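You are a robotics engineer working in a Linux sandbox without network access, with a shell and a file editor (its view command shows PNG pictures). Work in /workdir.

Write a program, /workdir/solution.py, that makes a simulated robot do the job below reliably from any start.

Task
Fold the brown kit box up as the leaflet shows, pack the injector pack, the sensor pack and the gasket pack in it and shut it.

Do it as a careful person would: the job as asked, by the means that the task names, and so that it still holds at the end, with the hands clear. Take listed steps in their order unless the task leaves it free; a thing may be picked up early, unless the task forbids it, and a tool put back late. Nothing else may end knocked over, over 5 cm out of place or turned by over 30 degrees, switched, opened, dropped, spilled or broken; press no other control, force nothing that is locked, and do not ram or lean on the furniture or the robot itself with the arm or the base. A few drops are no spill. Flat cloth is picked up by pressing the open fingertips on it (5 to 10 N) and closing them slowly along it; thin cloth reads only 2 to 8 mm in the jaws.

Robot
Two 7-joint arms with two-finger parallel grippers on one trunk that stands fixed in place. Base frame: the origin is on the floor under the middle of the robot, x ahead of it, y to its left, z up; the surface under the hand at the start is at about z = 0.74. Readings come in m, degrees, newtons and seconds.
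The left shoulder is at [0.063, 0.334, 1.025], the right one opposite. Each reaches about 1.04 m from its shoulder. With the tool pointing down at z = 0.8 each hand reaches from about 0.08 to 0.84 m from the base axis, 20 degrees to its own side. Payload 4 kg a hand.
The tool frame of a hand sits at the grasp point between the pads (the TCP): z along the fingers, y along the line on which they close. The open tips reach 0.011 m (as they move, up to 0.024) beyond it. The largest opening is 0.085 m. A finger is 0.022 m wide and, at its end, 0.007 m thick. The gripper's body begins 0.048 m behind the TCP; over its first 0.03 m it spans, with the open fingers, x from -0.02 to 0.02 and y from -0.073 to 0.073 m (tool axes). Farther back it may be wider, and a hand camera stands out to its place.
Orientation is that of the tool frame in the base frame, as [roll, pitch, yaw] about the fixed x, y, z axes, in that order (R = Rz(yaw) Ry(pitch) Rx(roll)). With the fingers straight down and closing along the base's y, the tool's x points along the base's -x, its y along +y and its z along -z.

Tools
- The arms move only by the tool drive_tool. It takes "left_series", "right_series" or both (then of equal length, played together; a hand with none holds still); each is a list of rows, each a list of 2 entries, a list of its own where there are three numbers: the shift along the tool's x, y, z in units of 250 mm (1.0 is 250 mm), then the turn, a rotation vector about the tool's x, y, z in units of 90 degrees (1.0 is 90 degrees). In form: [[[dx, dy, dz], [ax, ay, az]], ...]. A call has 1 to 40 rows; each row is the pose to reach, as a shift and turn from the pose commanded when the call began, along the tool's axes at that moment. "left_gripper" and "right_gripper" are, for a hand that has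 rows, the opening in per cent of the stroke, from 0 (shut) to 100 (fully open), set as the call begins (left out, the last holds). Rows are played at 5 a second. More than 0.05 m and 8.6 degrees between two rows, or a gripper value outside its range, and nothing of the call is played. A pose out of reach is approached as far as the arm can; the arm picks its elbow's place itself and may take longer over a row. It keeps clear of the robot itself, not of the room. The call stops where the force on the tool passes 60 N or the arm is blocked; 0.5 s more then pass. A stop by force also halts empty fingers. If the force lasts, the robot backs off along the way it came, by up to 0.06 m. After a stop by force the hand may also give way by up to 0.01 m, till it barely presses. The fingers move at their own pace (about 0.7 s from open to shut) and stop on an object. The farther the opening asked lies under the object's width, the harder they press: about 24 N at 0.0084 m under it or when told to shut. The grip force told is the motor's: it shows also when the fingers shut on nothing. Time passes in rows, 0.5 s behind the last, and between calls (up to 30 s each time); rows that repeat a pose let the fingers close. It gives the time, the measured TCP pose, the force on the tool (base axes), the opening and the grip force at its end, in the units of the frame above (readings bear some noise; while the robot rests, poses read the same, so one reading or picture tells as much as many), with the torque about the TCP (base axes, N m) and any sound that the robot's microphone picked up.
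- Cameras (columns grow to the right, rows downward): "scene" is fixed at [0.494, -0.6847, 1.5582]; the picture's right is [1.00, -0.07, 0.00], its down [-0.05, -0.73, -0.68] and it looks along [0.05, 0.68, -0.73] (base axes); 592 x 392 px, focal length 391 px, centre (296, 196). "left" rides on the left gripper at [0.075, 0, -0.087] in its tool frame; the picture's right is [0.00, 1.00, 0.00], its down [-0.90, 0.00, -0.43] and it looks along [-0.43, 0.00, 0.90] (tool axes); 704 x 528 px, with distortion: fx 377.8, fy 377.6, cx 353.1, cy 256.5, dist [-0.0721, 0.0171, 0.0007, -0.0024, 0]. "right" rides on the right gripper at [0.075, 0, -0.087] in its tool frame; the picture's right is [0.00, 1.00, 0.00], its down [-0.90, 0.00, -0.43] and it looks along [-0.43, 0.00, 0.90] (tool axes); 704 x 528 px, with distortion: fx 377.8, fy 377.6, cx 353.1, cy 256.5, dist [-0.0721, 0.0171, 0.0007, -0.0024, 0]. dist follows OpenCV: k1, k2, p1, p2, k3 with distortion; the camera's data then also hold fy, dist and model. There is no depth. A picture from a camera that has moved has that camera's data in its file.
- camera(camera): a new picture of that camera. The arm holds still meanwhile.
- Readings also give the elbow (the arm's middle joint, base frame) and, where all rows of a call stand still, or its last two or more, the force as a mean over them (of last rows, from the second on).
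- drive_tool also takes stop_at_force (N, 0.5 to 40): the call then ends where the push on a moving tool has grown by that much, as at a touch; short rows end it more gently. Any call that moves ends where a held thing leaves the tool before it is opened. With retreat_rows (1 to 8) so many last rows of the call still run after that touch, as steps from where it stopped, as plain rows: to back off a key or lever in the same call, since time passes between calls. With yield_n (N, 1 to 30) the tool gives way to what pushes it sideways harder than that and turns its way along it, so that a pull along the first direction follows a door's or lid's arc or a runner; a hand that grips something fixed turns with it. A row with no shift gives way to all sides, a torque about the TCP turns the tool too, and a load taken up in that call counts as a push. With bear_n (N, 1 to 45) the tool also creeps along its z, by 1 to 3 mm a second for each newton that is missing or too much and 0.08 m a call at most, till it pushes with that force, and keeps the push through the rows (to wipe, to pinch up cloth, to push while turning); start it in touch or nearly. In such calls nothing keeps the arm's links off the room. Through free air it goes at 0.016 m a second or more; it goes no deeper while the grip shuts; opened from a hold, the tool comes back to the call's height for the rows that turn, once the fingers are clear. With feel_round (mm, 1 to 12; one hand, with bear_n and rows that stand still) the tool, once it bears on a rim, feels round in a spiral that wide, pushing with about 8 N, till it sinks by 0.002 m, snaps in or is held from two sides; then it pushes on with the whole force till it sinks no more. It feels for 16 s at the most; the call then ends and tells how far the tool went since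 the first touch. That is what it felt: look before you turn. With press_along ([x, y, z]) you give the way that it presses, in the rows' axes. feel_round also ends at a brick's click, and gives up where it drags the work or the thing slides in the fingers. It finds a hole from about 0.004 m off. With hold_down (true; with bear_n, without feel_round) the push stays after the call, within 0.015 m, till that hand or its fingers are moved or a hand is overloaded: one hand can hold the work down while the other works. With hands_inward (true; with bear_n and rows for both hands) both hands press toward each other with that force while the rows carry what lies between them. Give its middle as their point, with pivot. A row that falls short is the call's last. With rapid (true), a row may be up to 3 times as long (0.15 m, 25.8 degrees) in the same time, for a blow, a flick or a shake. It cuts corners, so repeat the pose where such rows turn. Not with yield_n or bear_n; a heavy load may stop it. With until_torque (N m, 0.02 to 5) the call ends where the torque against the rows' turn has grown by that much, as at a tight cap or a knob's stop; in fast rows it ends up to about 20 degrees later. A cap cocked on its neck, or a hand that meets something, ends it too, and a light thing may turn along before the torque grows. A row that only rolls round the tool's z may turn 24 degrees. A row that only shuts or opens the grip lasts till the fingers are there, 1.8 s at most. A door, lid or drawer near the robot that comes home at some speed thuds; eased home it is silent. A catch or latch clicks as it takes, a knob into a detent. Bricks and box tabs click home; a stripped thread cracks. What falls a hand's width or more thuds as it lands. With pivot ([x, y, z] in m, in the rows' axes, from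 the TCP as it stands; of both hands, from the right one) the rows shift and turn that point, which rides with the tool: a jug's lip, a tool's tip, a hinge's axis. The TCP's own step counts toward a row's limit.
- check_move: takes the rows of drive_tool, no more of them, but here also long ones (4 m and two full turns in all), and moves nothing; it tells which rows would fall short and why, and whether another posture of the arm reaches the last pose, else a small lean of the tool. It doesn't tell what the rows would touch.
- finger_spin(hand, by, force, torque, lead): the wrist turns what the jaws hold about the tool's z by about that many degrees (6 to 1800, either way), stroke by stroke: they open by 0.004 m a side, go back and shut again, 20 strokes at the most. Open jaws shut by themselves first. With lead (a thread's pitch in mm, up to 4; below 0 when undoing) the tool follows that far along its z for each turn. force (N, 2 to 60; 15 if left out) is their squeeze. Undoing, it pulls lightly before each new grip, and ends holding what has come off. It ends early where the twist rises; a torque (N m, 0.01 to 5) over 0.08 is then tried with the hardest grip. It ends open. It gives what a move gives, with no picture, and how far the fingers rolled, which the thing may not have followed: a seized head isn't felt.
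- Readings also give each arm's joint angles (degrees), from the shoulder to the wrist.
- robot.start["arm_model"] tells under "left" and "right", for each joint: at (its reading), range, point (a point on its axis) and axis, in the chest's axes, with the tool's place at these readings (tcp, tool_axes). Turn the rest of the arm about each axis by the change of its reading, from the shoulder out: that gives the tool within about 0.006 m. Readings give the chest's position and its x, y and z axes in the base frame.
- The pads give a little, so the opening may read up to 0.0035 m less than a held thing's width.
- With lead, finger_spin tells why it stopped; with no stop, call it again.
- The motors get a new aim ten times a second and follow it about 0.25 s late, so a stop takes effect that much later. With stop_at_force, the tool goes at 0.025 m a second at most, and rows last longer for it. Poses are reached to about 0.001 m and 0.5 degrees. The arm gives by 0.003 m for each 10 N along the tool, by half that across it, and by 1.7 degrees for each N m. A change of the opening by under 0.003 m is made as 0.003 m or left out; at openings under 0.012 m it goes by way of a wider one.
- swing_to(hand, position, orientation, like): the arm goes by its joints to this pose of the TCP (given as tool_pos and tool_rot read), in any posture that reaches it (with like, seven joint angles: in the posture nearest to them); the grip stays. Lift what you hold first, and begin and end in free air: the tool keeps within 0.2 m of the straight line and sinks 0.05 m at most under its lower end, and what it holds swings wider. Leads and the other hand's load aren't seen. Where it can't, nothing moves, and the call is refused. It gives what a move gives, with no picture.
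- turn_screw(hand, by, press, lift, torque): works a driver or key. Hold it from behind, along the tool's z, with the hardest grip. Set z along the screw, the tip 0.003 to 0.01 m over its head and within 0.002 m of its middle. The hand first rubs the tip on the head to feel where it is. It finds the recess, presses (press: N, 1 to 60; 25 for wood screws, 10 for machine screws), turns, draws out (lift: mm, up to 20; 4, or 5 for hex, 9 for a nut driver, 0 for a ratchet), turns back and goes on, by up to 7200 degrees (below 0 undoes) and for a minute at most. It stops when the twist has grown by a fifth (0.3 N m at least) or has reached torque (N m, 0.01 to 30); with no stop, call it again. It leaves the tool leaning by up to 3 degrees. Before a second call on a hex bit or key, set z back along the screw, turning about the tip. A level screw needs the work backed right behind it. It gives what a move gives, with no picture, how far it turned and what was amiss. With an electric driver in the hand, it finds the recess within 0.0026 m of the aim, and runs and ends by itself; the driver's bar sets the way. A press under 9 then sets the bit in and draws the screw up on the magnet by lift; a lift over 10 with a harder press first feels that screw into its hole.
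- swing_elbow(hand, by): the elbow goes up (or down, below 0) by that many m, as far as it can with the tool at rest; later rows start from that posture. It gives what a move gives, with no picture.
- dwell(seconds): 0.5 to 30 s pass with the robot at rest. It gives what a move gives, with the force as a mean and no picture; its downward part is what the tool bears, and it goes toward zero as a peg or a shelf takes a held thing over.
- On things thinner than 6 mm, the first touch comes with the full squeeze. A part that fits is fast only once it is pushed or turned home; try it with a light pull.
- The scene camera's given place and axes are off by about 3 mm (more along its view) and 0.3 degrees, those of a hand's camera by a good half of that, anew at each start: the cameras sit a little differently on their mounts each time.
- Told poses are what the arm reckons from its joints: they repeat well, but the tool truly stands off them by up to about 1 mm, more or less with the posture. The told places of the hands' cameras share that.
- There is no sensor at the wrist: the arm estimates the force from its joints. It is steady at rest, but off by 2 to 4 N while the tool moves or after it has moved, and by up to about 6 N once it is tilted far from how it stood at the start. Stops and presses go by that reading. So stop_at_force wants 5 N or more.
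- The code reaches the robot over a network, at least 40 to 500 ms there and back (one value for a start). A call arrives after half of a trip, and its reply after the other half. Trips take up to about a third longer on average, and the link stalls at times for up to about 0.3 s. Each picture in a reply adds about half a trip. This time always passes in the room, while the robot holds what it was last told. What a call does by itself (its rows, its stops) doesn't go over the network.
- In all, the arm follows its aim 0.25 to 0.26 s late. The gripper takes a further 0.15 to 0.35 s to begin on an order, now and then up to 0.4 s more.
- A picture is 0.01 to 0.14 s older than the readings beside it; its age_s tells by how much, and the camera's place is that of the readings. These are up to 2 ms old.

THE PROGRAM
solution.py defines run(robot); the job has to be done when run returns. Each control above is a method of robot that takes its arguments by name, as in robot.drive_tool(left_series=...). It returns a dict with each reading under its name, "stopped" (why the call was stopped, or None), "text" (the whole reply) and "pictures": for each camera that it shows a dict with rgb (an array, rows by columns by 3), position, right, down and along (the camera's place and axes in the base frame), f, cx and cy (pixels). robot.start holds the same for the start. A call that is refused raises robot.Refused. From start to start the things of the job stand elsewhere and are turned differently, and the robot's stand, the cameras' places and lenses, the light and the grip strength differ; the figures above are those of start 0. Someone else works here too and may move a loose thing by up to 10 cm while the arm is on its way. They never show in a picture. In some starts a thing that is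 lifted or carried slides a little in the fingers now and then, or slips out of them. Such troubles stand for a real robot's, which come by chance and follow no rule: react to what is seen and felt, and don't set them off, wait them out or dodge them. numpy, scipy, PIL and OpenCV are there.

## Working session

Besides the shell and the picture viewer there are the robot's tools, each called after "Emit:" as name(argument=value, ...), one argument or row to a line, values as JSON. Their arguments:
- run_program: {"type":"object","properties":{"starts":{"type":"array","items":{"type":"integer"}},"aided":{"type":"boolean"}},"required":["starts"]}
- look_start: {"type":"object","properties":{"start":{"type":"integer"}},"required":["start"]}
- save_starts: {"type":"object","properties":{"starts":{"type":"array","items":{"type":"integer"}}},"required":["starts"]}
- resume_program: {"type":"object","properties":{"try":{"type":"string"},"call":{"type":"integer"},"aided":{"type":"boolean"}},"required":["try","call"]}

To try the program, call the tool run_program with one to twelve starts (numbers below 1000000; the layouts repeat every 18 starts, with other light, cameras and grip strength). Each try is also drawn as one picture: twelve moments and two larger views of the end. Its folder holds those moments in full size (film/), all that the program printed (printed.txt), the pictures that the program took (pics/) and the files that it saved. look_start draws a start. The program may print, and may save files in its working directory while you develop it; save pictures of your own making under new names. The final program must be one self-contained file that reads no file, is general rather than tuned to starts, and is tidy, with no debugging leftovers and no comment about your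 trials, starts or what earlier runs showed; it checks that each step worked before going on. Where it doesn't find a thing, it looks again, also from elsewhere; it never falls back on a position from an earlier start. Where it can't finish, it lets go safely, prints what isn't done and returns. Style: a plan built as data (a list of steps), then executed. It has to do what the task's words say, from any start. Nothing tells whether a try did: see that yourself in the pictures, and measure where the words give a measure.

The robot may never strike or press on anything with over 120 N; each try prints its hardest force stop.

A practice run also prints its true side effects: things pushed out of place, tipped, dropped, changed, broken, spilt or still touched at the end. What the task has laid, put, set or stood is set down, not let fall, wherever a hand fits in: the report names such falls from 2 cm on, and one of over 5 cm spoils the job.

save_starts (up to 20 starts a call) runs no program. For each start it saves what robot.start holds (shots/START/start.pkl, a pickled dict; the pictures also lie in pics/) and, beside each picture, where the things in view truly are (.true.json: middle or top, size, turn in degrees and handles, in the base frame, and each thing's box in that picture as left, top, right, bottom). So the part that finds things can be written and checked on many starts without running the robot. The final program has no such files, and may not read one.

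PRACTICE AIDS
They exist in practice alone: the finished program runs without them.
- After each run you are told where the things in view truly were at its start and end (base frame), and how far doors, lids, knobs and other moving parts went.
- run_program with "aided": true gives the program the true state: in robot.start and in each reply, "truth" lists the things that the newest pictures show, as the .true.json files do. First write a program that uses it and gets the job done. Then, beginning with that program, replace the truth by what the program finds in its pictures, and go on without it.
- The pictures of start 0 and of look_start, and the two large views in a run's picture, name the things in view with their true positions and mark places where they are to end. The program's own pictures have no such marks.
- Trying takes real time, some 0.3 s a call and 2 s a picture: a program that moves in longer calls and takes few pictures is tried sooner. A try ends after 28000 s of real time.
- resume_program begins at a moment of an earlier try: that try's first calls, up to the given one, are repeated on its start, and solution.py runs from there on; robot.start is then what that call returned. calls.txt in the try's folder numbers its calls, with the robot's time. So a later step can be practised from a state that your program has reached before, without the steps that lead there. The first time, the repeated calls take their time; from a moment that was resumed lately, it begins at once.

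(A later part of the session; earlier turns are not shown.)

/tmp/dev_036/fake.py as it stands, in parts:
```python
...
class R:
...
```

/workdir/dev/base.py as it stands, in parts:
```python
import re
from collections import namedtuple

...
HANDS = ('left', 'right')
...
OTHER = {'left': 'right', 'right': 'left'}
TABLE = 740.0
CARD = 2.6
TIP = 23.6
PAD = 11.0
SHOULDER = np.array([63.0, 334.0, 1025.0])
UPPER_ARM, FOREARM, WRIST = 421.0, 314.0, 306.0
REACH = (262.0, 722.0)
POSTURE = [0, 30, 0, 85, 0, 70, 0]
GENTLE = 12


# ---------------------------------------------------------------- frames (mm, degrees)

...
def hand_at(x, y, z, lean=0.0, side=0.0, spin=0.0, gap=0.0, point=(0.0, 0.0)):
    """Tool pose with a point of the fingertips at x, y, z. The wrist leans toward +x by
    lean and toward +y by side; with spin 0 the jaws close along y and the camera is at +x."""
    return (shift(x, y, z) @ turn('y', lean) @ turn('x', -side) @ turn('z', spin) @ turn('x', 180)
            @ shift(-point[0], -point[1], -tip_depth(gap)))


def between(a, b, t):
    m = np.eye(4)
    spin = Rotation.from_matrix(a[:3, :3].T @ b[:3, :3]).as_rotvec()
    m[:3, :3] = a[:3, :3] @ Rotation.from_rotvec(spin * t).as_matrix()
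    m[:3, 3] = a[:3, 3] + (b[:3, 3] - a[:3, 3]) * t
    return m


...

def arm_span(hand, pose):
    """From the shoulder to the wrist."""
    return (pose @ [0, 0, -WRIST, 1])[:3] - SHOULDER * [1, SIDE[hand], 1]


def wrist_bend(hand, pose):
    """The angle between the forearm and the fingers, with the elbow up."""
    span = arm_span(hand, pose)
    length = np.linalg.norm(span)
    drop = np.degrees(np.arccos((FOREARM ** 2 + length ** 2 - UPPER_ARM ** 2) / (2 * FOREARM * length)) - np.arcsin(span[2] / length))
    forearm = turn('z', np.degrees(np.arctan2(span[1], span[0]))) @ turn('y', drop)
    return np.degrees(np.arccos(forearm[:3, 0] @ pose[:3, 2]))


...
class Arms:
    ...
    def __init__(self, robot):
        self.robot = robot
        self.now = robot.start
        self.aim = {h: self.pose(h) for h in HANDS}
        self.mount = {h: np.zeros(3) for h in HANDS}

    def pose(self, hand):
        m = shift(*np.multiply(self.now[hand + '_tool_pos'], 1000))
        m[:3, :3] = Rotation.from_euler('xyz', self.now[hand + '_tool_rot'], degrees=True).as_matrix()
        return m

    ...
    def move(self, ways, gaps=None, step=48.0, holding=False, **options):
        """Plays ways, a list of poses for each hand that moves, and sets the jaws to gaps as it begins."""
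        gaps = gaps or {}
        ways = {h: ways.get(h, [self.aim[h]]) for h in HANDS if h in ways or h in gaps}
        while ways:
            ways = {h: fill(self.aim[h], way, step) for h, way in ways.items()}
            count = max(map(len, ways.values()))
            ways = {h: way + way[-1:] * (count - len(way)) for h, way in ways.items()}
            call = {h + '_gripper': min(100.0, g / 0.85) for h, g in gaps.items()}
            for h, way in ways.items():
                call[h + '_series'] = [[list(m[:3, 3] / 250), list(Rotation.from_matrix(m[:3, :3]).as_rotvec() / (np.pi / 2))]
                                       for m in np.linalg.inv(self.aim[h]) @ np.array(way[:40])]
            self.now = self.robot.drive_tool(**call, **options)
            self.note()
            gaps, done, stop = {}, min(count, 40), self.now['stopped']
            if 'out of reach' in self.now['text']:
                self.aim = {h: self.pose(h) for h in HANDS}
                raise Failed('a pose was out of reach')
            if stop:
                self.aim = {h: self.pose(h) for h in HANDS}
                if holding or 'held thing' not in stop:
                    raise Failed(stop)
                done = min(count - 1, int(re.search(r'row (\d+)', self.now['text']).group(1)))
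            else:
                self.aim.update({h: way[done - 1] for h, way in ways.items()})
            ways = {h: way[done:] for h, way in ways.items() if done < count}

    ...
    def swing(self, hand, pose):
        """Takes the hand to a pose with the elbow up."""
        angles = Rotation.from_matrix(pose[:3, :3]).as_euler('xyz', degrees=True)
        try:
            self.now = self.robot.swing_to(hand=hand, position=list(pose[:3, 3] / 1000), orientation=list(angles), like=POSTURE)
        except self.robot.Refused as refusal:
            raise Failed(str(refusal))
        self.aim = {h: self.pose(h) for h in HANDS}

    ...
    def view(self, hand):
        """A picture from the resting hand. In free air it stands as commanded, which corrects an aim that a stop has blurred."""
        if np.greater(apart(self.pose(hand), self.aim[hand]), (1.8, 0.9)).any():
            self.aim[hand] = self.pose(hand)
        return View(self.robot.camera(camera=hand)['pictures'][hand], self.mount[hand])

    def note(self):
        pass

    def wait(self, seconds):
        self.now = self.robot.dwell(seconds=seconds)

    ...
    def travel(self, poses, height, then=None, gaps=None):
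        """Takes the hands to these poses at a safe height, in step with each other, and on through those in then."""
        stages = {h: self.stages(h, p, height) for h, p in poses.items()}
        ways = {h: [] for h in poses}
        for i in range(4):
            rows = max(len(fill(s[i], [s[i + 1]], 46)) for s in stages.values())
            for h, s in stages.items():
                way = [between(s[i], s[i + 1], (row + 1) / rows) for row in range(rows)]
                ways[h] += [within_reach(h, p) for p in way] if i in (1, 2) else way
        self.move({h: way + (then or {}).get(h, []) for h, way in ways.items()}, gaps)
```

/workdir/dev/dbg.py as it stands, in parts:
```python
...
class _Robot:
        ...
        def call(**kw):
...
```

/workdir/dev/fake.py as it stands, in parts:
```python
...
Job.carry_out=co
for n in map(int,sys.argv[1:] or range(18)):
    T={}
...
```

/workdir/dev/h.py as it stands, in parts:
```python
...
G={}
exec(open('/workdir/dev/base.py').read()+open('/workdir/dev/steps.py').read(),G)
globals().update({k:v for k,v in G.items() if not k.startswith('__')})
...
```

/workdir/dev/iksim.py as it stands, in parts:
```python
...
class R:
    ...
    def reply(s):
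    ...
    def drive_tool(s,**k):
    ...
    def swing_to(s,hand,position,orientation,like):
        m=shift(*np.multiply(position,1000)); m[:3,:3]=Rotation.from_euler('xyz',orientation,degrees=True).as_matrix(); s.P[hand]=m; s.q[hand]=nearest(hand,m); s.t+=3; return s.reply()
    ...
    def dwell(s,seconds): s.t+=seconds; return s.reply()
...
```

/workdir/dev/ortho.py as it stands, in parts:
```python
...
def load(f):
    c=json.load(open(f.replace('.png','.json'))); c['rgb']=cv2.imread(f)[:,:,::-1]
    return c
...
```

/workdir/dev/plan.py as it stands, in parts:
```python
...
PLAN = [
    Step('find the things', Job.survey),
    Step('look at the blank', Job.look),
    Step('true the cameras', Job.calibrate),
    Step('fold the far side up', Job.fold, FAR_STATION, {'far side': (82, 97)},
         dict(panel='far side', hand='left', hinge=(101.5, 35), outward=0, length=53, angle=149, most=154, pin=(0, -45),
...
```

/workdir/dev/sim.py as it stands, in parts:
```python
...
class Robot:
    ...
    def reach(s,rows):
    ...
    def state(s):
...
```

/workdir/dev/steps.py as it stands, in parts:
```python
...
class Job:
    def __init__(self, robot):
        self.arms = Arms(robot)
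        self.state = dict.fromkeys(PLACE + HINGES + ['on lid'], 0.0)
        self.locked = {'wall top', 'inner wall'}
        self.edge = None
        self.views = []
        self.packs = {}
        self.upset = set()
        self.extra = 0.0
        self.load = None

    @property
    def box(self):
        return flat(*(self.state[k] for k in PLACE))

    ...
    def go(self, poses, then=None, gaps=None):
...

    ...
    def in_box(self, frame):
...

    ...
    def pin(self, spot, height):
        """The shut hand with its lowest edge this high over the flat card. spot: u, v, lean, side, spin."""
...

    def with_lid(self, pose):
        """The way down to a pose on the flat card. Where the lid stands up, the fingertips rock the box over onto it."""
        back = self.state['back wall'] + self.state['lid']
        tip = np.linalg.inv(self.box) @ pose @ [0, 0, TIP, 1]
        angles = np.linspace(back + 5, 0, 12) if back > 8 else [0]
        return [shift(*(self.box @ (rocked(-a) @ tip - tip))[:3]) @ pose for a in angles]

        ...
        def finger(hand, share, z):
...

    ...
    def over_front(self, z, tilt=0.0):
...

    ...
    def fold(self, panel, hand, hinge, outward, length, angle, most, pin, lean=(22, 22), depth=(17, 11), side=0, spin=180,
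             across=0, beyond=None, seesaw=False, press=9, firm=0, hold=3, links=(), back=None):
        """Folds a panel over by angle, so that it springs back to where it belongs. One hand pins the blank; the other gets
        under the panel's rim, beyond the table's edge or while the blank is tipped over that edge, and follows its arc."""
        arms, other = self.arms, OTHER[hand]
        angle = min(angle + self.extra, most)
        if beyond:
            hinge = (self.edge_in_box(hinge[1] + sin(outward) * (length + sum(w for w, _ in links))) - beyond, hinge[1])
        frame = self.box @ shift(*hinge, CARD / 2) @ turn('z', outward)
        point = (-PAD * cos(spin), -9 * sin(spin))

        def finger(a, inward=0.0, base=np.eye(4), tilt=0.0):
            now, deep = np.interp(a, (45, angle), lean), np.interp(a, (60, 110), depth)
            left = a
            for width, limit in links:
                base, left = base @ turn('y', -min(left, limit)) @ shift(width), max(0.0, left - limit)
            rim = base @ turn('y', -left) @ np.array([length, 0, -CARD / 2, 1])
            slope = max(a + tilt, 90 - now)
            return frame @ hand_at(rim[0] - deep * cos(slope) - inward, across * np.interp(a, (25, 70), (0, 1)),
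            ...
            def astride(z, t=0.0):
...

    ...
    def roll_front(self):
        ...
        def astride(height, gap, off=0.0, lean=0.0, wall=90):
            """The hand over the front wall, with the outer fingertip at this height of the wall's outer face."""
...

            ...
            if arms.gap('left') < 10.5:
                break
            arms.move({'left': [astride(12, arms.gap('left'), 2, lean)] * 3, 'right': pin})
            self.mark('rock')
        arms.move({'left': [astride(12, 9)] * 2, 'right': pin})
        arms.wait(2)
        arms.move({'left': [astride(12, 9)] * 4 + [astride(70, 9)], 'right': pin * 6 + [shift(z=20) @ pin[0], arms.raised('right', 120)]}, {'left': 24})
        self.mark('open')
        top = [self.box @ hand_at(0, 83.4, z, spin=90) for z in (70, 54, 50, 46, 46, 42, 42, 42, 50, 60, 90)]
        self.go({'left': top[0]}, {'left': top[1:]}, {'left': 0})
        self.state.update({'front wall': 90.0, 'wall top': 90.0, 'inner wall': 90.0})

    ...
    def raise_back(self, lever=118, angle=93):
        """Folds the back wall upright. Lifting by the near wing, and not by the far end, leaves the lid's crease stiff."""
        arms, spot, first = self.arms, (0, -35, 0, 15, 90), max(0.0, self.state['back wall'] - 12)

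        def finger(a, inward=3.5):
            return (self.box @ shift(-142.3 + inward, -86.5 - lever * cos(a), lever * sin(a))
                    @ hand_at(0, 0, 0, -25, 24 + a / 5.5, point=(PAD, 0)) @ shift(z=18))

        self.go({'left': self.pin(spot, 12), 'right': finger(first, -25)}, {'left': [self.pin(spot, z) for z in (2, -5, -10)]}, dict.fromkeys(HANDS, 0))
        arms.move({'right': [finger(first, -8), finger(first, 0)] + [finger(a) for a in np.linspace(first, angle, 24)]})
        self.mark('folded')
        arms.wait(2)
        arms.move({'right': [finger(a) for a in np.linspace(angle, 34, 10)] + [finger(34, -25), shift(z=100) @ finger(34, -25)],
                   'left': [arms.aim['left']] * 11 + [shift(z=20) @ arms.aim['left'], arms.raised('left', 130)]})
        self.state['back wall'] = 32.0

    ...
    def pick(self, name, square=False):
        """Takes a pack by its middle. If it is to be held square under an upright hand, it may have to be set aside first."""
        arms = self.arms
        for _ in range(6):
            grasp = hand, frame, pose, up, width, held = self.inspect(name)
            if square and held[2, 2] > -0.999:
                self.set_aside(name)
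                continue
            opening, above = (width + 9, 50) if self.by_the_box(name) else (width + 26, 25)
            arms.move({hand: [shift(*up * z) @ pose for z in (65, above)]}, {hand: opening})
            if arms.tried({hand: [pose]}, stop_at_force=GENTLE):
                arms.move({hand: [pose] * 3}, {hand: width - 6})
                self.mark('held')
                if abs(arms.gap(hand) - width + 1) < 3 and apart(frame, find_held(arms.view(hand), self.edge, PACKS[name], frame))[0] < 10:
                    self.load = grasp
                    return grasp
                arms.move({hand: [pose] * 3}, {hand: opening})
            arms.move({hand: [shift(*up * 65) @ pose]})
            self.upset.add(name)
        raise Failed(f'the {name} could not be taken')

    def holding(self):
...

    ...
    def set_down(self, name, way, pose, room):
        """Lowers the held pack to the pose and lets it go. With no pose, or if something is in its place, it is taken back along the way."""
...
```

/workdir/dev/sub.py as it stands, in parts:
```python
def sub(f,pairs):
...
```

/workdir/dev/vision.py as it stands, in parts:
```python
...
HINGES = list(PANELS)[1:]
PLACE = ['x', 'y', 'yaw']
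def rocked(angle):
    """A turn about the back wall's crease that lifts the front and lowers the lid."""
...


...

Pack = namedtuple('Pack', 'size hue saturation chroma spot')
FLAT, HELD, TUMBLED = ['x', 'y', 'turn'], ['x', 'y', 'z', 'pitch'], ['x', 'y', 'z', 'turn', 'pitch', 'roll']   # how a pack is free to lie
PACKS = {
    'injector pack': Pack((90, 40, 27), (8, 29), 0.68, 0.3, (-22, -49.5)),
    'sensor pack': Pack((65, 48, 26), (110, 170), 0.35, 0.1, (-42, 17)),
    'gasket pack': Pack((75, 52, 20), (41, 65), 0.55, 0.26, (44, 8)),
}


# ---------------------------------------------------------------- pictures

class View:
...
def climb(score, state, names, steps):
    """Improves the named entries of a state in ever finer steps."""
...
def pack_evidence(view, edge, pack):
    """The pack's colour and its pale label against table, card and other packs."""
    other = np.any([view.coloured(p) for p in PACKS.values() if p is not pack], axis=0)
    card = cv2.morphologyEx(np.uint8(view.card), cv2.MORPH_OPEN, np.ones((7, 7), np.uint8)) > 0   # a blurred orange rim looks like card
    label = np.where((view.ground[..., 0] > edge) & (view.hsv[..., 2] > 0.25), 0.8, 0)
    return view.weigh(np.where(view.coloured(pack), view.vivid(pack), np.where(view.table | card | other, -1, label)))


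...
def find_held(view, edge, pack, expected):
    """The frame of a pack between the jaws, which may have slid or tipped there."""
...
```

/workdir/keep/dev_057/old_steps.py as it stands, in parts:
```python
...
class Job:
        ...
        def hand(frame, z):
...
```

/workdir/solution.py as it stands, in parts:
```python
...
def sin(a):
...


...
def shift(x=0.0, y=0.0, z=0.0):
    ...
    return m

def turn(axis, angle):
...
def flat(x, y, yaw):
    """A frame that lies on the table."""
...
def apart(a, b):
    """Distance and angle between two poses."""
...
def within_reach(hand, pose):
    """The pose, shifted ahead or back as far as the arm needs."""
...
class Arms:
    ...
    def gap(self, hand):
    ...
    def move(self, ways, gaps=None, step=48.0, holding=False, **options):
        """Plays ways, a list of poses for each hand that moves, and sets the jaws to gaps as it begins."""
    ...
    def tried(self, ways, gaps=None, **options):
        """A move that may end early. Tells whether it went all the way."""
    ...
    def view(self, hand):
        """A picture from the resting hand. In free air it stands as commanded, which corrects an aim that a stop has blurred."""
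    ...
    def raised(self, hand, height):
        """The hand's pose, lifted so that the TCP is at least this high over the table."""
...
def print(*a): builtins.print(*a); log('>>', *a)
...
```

```bash
cd /workdir; python3 - <<'E'
import sys; sys.path.insert(0,'dev')
from sub import *
sub('dev/base.py',[
("import re\nfrom collections",'''"""Folds the brown kit box, packs the injector, sensor and gasket packs in it and shuts it.

The hand cameras find the blank, the angles of its creases and the packs by fitting their shapes to the pictures.
PLAN lists the steps. For each, the box is brought to a place at the table's edge, worked on and looked at again,
and a step that has not worked is repeated. Lengths are in mm and angles in degrees.
"""
import re
from collections'''),
('''TABLE = 740.0
CARD = 2.6
TIP = 23.6
PAD = 11.0
SHOULDER = np.array([63.0, 334.0, 1025.0])
UPPER_ARM, FOREARM, WRIST = 421.0, 314.0, 306.0
REACH = (262.0, 722.0)
POSTURE = [0, 30, 0, 85, 0, 70, 0]
GENTLE = 12
''','''TABLE = 740.0                           # height of the table top
CARD = 2.6                              # thickness of the card
TIP = 23.6                              # from the TCP to the shut fingertips
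PAD = 11.0                              # half the width of a finger
SHOULDER = np.array([63.0, 334.0, 1025.0])
UPPER_ARM, FOREARM, WRIST = 421.0, 314.0, 306.0
REACH = (262.0, 722.0)                  # from the shoulder to the wrist
POSTURE = [0, 30, 0, 85, 0, 70, 0]      # joint angles with the elbow up
GENTLE = 12                             # N at which a feeling move ends
'''),
("# ---------------------------------------------------------------- frames (mm, degrees)","# ---------------------------------------------------------------- frames"),
("        self.mount = {h: np.zeros(3) for h in HANDS}\n",'''        self.mount = {h: np.zeros(3) for h in HANDS}   # how far each camera sits off its given place
        self.clicks = 0

    def read(self, reply):
        self.now = reply
        self.clicks += reply['text'].count('click')
'''),
('''                call[h + '_series'] = [[list(m[:3, 3] / 250), list(Rotation.from_matrix(m[:3, :3]).as_rotvec() / (np.pi / 2))]
                                       for m in np.linalg.inv(self.aim[h]) @ np.array(way[:40])]
            self.now = self.robot.drive_tool(**call, **options)
            self.note()
''','''                call[h + '_series'] = [row(m) for m in np.linalg.inv(self.aim[h]) @ np.array(way[:40])]
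            self.read(self.robot.drive_tool(**call, **options))
'''),
('''def arm_span(hand, pose):''','''def row(m):
    """A shift and turn of the tool as a row of drive_tool."""
    return [list(m[:3, 3] / 250), list(Rotation.from_matrix(m[:3, :3]).as_rotvec() / (np.pi / 2))]


def arm_span(hand, pose):'''),
('''        """Plays ways, a list of poses for each hand that moves, and sets the jaws to gaps as it begins."""''',
 '''        """Plays ways, a list of poses for each hand that moves, and sets the jaws to gaps as it begins.
        Card that slides from between the fingers ends the move only if the hand is meant to be holding something."""'''),
('''            self.now = self.robot.swing_to(hand=hand, position=list(pose[:3, 3] / 1000), orientation=list(angles), like=POSTURE)
''','''            self.read(self.robot.swing_to(hand=hand, position=list(pose[:3, 3] / 1000), orientation=list(angles), like=POSTURE))
'''),
('''        """A picture from the resting hand. In free air it stands as commanded, which corrects an aim that a stop has blurred."""''',
 '''        """A picture from the resting hand. In free air it stands as commanded, which corrects an aim blurred by a stop."""'''),
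('''    def note(self):
        pass

''',''),
("        self.now = self.robot.dwell(seconds=seconds)","        self.read(self.robot.dwell(seconds=seconds))"),
("                way = [between(s[i], s[i + 1], (row + 1) / rows) for row in range(rows)]","                way = [between(s[i], s[i + 1], (n + 1) / rows) for n in range(rows)]"),
('''    drop = np.degrees(np.arccos((FOREARM ** 2 + length ** 2 - UPPER_ARM ** 2) / (2 * FOREARM * length)) - np.arcsin(span[2] / length))
''','''    at_wrist = np.arccos((FOREARM ** 2 + length ** 2 - UPPER_ARM ** 2) / (2 * FOREARM * length))
    drop = np.degrees(at_wrist - np.arcsin(span[2] / length))
'''),
])
sub('dev/steps.py',[
('''        top = [self.box @ hand_at(0, 83.4, z, spin=90) for z in (70, 54, 50, 46, 46, 42, 42, 42, 50, 60, 90)]
        self.go({'left': top[0]}, {'left': top[1:]}, {'left': 0})
''','''        for u, low in ((0, 42), (-50, 40), (50, 40)):   # on the wall's top, until both tabs have clicked
            top = [self.box @ hand_at(u, 83.4, z, spin=90) for z in (70, 54, 50, 46, 46, low, low, low, 50, 60, 90)]
            self.go({'left': top[0]}, {'left': top[1:]}, {'left': 0})
            if arms.clicks >= 2:
                break
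'''),
])
E
python3 dev/mk.py final; awk 'length>130 {print FILENAME": "FNR": "length": "$0}' dev/base.py dev/vision.py dev/steps.py dev/plan.py; grep -n "text" dev/iksim.py | head
```

```text
1220 lines
dev/vision.py: 46: 132:     """Where each panel is. A state holds the box's place, the angle of each crease and whether the box lies rocked onto its lid."""
dev/vision.py: 47: 140:     frames = {None: flat(*(state[k] for k in PLACE)) @ rocked(state['on lid'] * state['back wall']) @ shift(z=CARD / 2 + state.get('z', 0))}
dev/vision.py: 64: 138: FLAT, HELD, TUMBLED = ['x', 'y', 'turn'], ['x', 'y', 'z', 'pitch'], ['x', 'y', 'z', 'turn', 'pitch', 'roll']   # how a pack is free to lie
dev/vision.py: 86: 133:         self.clear = (down < 0.115) | (down < 0.5) & (across < 0.29) | (down < 0.3) & (across > 0.62)   # not behind the open fingers
dev/vision.py: 116: 138:         low, high = np.clip([corners.min(0) - margin, corners.max(0) + margin], [[0], [1]], np.subtract(evidence.shape[::-1], [[1], [0]]))
dev/vision.py: 144: 140:         return near.sum() > 500 and not near[[0, -1]].any() and not near[:, [0, -1]].any() and (self.table & self.clear)[near].mean() > 0.97
dev/vision.py: 236: 136:     card = cv2.morphologyEx(np.uint8(view.card), cv2.MORPH_OPEN, np.ones((7, 7), np.uint8)) > 0   # a blurred orange rim looks like card
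dev/vision.py: 261: 137:     rough = sorted((climb(score, {**dict.fromkeys(TUMBLED, 0.0), **guess}, free, (14, 7)) for guess in guesses), key=score, reverse=True)
dev/vision.py: 285: 132:     """The frame of a pack that may lie in any way, from close pictures of it. One that nearly rests on a face is taken to do so."""
dev/steps.py: 205: 138:         self.go({'left': self.over_front(68, tilt), 'right': within_reach('right', self.box @ hand_at(20, -320, 250))}, gaps={'left': 32})
dev/steps.py: 284: 145:         arms.move({hand: way + [shift(z=50) @ way[-1]], other: [arms.aim[other]] * 7 + [shift(z=20) @ arms.aim[other], arms.raised(other, 110)]})
dev/steps.py: 297: 133:             return (self.box @ shift(101.5 * far, 83.5 * front, CARD / 2) @ turn('y', (90 - side) * far) @ turn('z', a * far * front)
dev/steps.py: 326: 140:                 {'right': [self.pin(spot, 2), self.pin(spot, -4)] + pin, 'left': [astride(44, 46, 7, 15, front)]}, {'left': 46, 'right': 0})
dev/steps.py: 344: 152:         arms.move({'left': [astride(12, 9)] * 4 + [astride(70, 9)], 'right': pin * 6 + [shift(z=20) @ pin[0], arms.raised('right', 120)]}, {'left': 24})
dev/steps.py: 367: 152:         self.go({'left': self.pin(spot, 12), 'right': finger(first, -25)}, {'left': [self.pin(spot, z) for z in (2, -5, -10)]}, dict.fromkeys(HANDS, 0))
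dev/steps.py: 380: 134:         return self.box @ turn('z', -90) @ hand_at(v, 0, z, np.interp(a, (10, 30, 55, 70, 90), (35, 47, 60, 48, 35)), point=(-PAD, 0))
dev/steps.py: 420: 171:         arms.move({'left': [wall(1, 45, 40), shift(z=110) @ wall(1, 45, 40), corner(rise, rest, 25, 45), corner(rise, rest, 0, 20), corner(rise - 2, rest)]}, {'left': 40})
dev/steps.py: 425: 149:         arms.move({'left': [corner(rise - 3, rest + t * (tuck - rest), -3 * t) for t in shares], 'right': [wall(-1, 2 - 6 * t, 42) for t in shares]})
dev/steps.py: 429: 144:         arms.move({'left': [corner(12.5, tuck, ahead) for ahead in (3, 9, 15, 20)], 'right': [wall(-1, off, 42) for off in (-3, -2, -1, -0.5)]})
dev/steps.py: 443: 156:         return x < self.edge + 335 and -345 < y < 410 or (abs(self.in_box(flat(x, y, 0)) - (0, -75)) < (205, 325)).all() and 'front wall' not in self.locked
dev/steps.py: 453: 140:         """The grasp on a pack: across its width, or by its faces if it lies on its side. The hand leans no more than its reach asks for."""
dev/steps.py: 463: 132:         leans = sorted(((lean, side) for lean in range(0, 46, 5) for side in range(-24, 25, 4)), key=lambda l: l[0] + 3 * abs(l[1]))
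dev/steps.py: 465: 139:             pose, square = (level @ hand_at(0, 0, max(7 - top, top - 17) + PAD * sin(lean), -lean, s, gap=size[across]) for s in (side, 0))
dev/steps.py: 502: 139:                 if abs(arms.gap(hand) - width + 1) < 3 and apart(frame, find_held(arms.view(hand), self.edge, PACKS[name], frame))[0] < 10:
dev/steps.py: 522: 141:         """Lowers the held pack to the pose and lets it go. With no pose, or if something is in its place, it is taken back along the way."""
dev/steps.py: 532: 148:         arms.move({hand: [pose] * 3 + [pose @ shift(z=-25), within_reach(hand, shift(z=55) @ pose @ shift(z=-25))]}, {hand: self.load.width + room})
dev/steps.py: 549: 132:         tool = between(hand_at(0, 0, 0), held, 46 / max(lean, 46))   # a pack that the hand cannot lay quite flat tips over the rest
dev/steps.py: 579: 145:         round_the_box = [(36, start), *((38, shift(y=wide - p[1, 3]) @ p) for p in (start, outside)), (38, outside), (72, outside), (66, inside)]
dev/steps.py: 587: 147:         pose = place @ held if np.less(off, (5, 8)).all() else place @ shift(y=-slid[1, 3]) @ slid @ held if np.less(off, (25, 25)).all() else None
dev/steps.py: 603: 132:         arms.tried({h: [arms.aim[h]] * 3 for h in HANDS}, {h: min(85, arms.gap(h) + 16) if arms.gap(h) > 1.5 else 0 for h in HANDS})
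dev/plan.py: 5: 150: # station: where the box has to lie (its middle's distance from the table's edge, and its y at a near and at a far table). wanted: the range that each
68:        r=dict(stopped=None,text='',time=s.t); s.calls+=1; s.t+=.4
```

```bash
cd /workdir; cat > dev/hash.py <<'E'
"""Hash of all rows of a dry run, to check that a rewrite changes nothing."""
import hashlib
src=open('/workdir/dev/fake.py').read()
head,tail=src.split('for n in map(int')
exec(head)
H=hashlib.md5(); _d=R.drive_tool
def d(s,**k):
    H.update(repr([(a,(np.round(np.array(b,float),5)+0.0).tolist()) for a,b in sorted(k.items())]).encode()); return _d(s,**k)
R.drive_tool=d
exec('for n in map(int'+tail)
print(H.hexdigest())
E
python3 dev/hash.py 0 4 7 12 | tail -1
python3 - <<'E'
import sys; sys.path.insert(0,'dev')
from sub import *
sub('dev/vision.py',[
('''    """Where each panel is. A state holds the box's place, the angle of each crease and whether the box lies rocked onto its lid."""
    frames = {None: flat(*(state[k] for k in PLACE)) @ rocked(state['on lid'] * state['back wall']) @ shift(z=CARD / 2 + state.get('z', 0))}
''','''    """Where each panel is. A state holds the box's place, each crease's angle and whether the box lies rocked onto its lid."""
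    base = flat(*(state[k] for k in PLACE)) @ rocked(state['on lid'] * state['back wall'])
    frames = {None: base @ shift(z=CARD / 2 + state.get('z', 0))}
'''),
('''Pack = namedtuple('Pack', 'size hue saturation chroma spot')
FLAT, HELD, TUMBLED = ['x', 'y', 'turn'], ['x', 'y', 'z', 'pitch'], ['x', 'y', 'z', 'turn', 'pitch', 'roll']   # how a pack is free to lie
''','''# A pack's size, its colour, and its spot in the box.
Pack = namedtuple('Pack', 'size hue saturation chroma spot')
'''),
('''    'gasket pack': Pack((75, 52, 20), (41, 65), 0.55, 0.26, (44, 8)),
}
''','''    'gasket pack': Pack((75, 52, 20), (41, 65), 0.55, 0.26, (44, 8)),
}

# The shifts and turns that are open to a pack on the table, in the jaws and after a fall.
FLAT, HELD, TUMBLED = ['x', 'y', 'turn'], ['x', 'y', 'z', 'pitch'], ['x', 'y', 'z', 'turn', 'pitch', 'roll']
'''),
("(across > 0.62)   # not behind the open fingers","(across > 0.62)   # of the open fingers"),
('''        low, high = np.clip([corners.min(0) - margin, corners.max(0) + margin], [[0], [1]], np.subtract(evidence.shape[::-1], [[1], [0]]))
''','''        size = np.array(evidence.shape[::-1])
        low, high = np.clip(corners.min(0) - margin, 0, size - 1), np.clip(corners.max(0) + margin, 1, size)
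'''),
('''        return near.sum() > 500 and not near[[0, -1]].any() and not near[:, [0, -1]].any() and (self.table & self.clear)[near].mean() > 0.97
''','''        whole = near.sum() > 500 and not near[[0, -1]].any() and not near[:, [0, -1]].any()
        return whole and (self.table & self.clear)[near].mean() > 0.97
'''),
('''    """The pack's colour and its pale label against table, card and other packs."""''',
 '''    """The pack's colour and its pale label against table, card and other packs. Thin streaks of brown are blurred rims."""'''),
(" > 0   # a blurred orange rim looks like card"," > 0"),
('''    rough = sorted((climb(score, {**dict.fromkeys(TUMBLED, 0.0), **guess}, free, (14, 7)) for guess in guesses), key=score, reverse=True)
''','''    rough = [climb(score, {**dict.fromkeys(TUMBLED, 0.0), **guess}, free, (14, 7)) for guess in guesses]
    rough.sort(key=score, reverse=True)
'''),
("from close pictures of it. One that nearly rests on a face is taken to do so.","from close pictures. One that nearly rests on a face is taken to do so."),
])
sub('dev/steps.py',[
('''        self.go({'left': self.over_front(68, tilt), 'right': within_reach('right', self.box @ hand_at(20, -320, 250))}, gaps={'left': 32})
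''','''        aside = within_reach('right', self.box @ hand_at(20, -320, 250))
        self.go({'left': self.over_front(68, tilt), 'right': aside}, gaps={'left': 32})
'''),
('''        arms.move({hand: way + [shift(z=50) @ way[-1]], other: [arms.aim[other]] * 7 + [shift(z=20) @ arms.aim[other], arms.raised(other, 110)]})
''','''        arms.move({hand: way + [shift(z=50) @ way[-1]], other: self.unpin(other, 7, 110)})
'''),
('''    def with_lid(self, pose):''','''    def unpin(self, hand, rows, height):
        """The way of a hand that goes on pinning the card for so many rows and then lifts off."""
        pose = self.arms.aim[hand]
        return [pose] * rows + [shift(z=20) @ pose, self.arms.raised(hand, height)]

    def with_lid(self, pose):'''),
('''            return (self.box @ shift(101.5 * far, 83.5 * front, CARD / 2) @ turn('y', (90 - side) * far) @ turn('z', a * far * front)
                    @ hand_at(0, 36 * front, up, spin=-90 * far * front))
''','''            crease = self.box @ shift(101.5 * far, 83.5 * front, CARD / 2) @ turn('y', (90 - side) * far)
            return crease @ turn('z', a * far * front) @ hand_at(0, 36 * front, up, spin=-90 * far * front)
'''),
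('''                {'right': [self.pin(spot, 2), self.pin(spot, -4)] + pin, 'left': [astride(44, 46, 7, 15, front)]}, {'left': 46, 'right': 0})
''','''                {'right': [self.pin(spot, 2), self.pin(spot, -4)] + pin, 'left': [astride(44, 46, 7, 15, front)]},
                {'left': 46, 'right': 0})
'''),
("'right': pin * 6 + [shift(z=20) @ pin[0], arms.raised('right', 120)]}, {'left': 24})","'right': self.unpin('right', 6, 120)}, {'left': 24})"),
('''        self.go({'left': self.pin(spot, 12), 'right': finger(first, -25)}, {'left': [self.pin(spot, z) for z in (2, -5, -10)]}, dict.fromkeys(HANDS, 0))
''','''        self.go({'left': self.pin(spot, 12), 'right': finger(first, -25)}, {'left': [self.pin(spot, z) for z in (2, -5, -10)]},
                dict.fromkeys(HANDS, 0))
'''),
("'left': [arms.aim['left']] * 11 + [shift(z=20) @ arms.aim['left'], arms.raised('left', 130)]})","'left': self.unpin('left', 11, 130)})"),
('''        return self.box @ turn('z', -90) @ hand_at(v, 0, z, np.interp(a, (10, 30, 55, 70, 90), (35, 47, 60, 48, 35)), point=(-PAD, 0))
''','''        lean = np.interp(a, (10, 30, 55, 70, 90), (35, 47, 60, 48, 35))
        return self.box @ turn('z', -90) @ hand_at(v, 0, z, lean, point=(-PAD, 0))
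'''),
('''        arms.move({'left': [wall(1, 45, 40), shift(z=110) @ wall(1, 45, 40), corner(rise, rest, 25, 45), corner(rise, rest, 0, 20), corner(rise - 2, rest)]}, {'left': 40})
''','''        arms.move({'left': [wall(1, 45, 40), shift(z=110) @ wall(1, 45, 40), corner(rise, rest, 25, 45),
                            corner(rise, rest, 0, 20), corner(rise - 2, rest)]}, {'left': 40})
'''),
('''-3 * t) for t in shares], 'right': [wall''','''-3 * t) for t in shares],
                   'right': [wall'''),
('''for ahead in (3, 9, 15, 20)], 'right': [wall''','''for ahead in (3, 9, 15, 20)],
                   'right': [wall'''),
('''        return x < self.edge + 335 and -345 < y < 410 or (abs(self.in_box(flat(x, y, 0)) - (0, -75)) < (205, 325)).all() and 'front wall' not in self.locked
''','''        """Whether a pack at this place is where the box is worked on, or close to the blank as it lies."""
        by_the_blank = 'front wall' not in self.locked and (abs(self.in_box(flat(x, y, 0)) - (0, -75)) < (205, 325)).all()
        return by_the_blank or (x < self.edge + 335 and -345 < y < 410)
'''),
('''        """The grasp on a pack: across its width, or by its faces if it lies on its side. The hand leans no more than its reach asks for."""''',
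 '''        """The grasp on a pack: across its width, or by its faces if it lies on its side. The hand leans only for reach."""'''),
('''        leans = sorted(((lean, side) for lean in range(0, 46, 5) for side in range(-24, 25, 4)), key=lambda l: l[0] + 3 * abs(l[1]))
        for lean, side in leans:
            pose, square = (level @ hand_at(0, 0, max(7 - top, top - 17) + PAD * sin(lean), -lean, s, gap=size[across]) for s in (side, 0))
''','''        leans = [(lean, side) for lean in range(0, 46, 5) for side in range(-24, 25, 4)]
        for lean, side in sorted(leans, key=lambda pair: pair[0] + 3 * abs(pair[1])):
            depth = max(7 - top, top - 17) + PAD * sin(lean)
            pose, square = (level @ hand_at(0, 0, depth, -lean, s, gap=size[across]) for s in (side, 0))
'''),
('''                if abs(arms.gap(hand) - width + 1) < 3 and apart(frame, find_held(arms.view(hand), self.edge, PACKS[name], frame))[0] < 10:
                    self.load = grasp
                    return grasp
''','''                self.load = grasp
                if self.holding() and apart(frame, find_held(arms.view(hand), self.edge, PACKS[name], frame))[0] < 10:
                    return grasp
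                self.load = None
'''),
('''        """Lowers the held pack to the pose and lets it go. With no pose, or if something is in its place, it is taken back along the way."""''',
 '''        """Lowers the held pack to the pose and lets it go. With no pose, or with something in its place, it is taken back."""'''),
('''        arms.move({hand: [pose] * 3 + [pose @ shift(z=-25), within_reach(hand, shift(z=55) @ pose @ shift(z=-25))]}, {hand: self.load.width + room})
''','''        clear = pose @ shift(z=-25)
        arms.move({hand: [pose] * 3 + [clear, within_reach(hand, shift(z=55) @ clear)]}, {hand: self.load.width + room})
'''),
("# a pack that the hand cannot lay quite flat tips over the rest","# a steep pack tips over the rest of the way"),
('''        round_the_box = [(36, start), *((38, shift(y=wide - p[1, 3]) @ p) for p in (start, outside)), (38, outside), (72, outside), (66, inside)]
''','''        round_the_box = [(36, start), *((38, shift(y=wide - p[1, 3]) @ p) for p in (start, outside)),
                         (38, outside), (72, outside), (66, inside)]
'''),
('''        pose = place @ held if np.less(off, (5, 8)).all() else place @ shift(y=-slid[1, 3]) @ slid @ held if np.less(off, (25, 25)).all() else None
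        self.set_down(name, way, pose, 7)
''','''        if np.greater(off, (5, 8)).any():   # it has slid in the fingers
            place = place @ shift(y=-slid[1, 3]) @ slid
        self.set_down(name, way, place @ held if np.less(off, (25, 25)).all() else None, 7)
'''),
('''        arms.tried({h: [arms.aim[h]] * 3 for h in HANDS}, {h: min(85, arms.gap(h) + 16) if arms.gap(h) > 1.5 else 0 for h in HANDS})
''','''        gaps = {h: min(85, arms.gap(h) + 16) if arms.gap(h) > 1.5 else 0 for h in HANDS}
        arms.tried({h: [arms.aim[h]] * 3 for h in HANDS}, gaps)
'''),
('''        self.state = dict.fromkeys(PLACE + HINGES + ['on lid'], 0.0)
        self.locked = {'wall top', 'inner wall'}
        self.edge = None
        self.views = []
        self.packs = {}
        self.upset = set()
        self.extra = 0.0
        self.load = None
''','''        self.state = dict.fromkeys(PLACE + HINGES + ['on lid'], 0.0)
        self.locked = {'wall top', 'inner wall'}   # creases that are not measured anew
        self.edge = None                           # x of the table's front edge
        self.views = []                            # the newest pictures
        self.packs = {}                            # where each pack was last seen
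        self.upset = set()                         # packs that may not lie flat
        self.extra = 0.0                           # how much farther a repeated fold goes
        self.load = None                           # the grasp on the pack that is held
'''),
('''        under the panel's rim, beyond the table's edge or while the blank is tipped over that edge, and follows its arc."""
''','''        under the panel's rim, beyond the table's edge or while the blank is tipped over that edge, and follows its arc.

        hinge, outward, length: the crease in the box's frame, the way out from it and how far out the rim is.
        lean, depth: the finger's lean and its depth under the rim, early and late in the fold. side, spin: as for hand_at.
        across: how far the finger moves along the rim. beyond: how far past the table's edge it takes hold.
        pin, press: where the other hand pins, and by how many mm. firm, hold: corrections and seconds at the end of the arc.
        links: width and utmost angle of panels that fold first. back: the angle that the finger eases the panel back to."""
'''),
])
sub('dev/plan.py',[
('''# station: where the box has to lie (its middle's distance from the table's edge, and its y at a near and at a far table). wanted: the range that each
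# crease has to rest in afterwards, or a pack that has to lie in the box. moves: other creases that the step disturbs.
''','''# station: where the box has to lie: its middle's distance from the table's edge, and its y at a near and at a far table.
# wanted: the range that each crease has to rest in afterwards, or a pack that has to lie in the box.
# how: the arguments of the action. moves: other creases that the step disturbs.
'''),
])
E
python3 dev/hash.py 0 4 7 12 | tail -1; python3 dev/mk.py final; awk 'length>130 {print FILENAME": "FNR": "length": "$0}' solution.py; python3 -m pyflakes solution.py 2>&1 | head; grep -n "mark\|note()" solution.py; cp solution.py keep/final_062.py
```

```text
8580e9c62219df5a42b80fa036fb736a
8580e9c62219df5a42b80fa036fb736a
1254 lines
python3.13: No module named pyflakes
```

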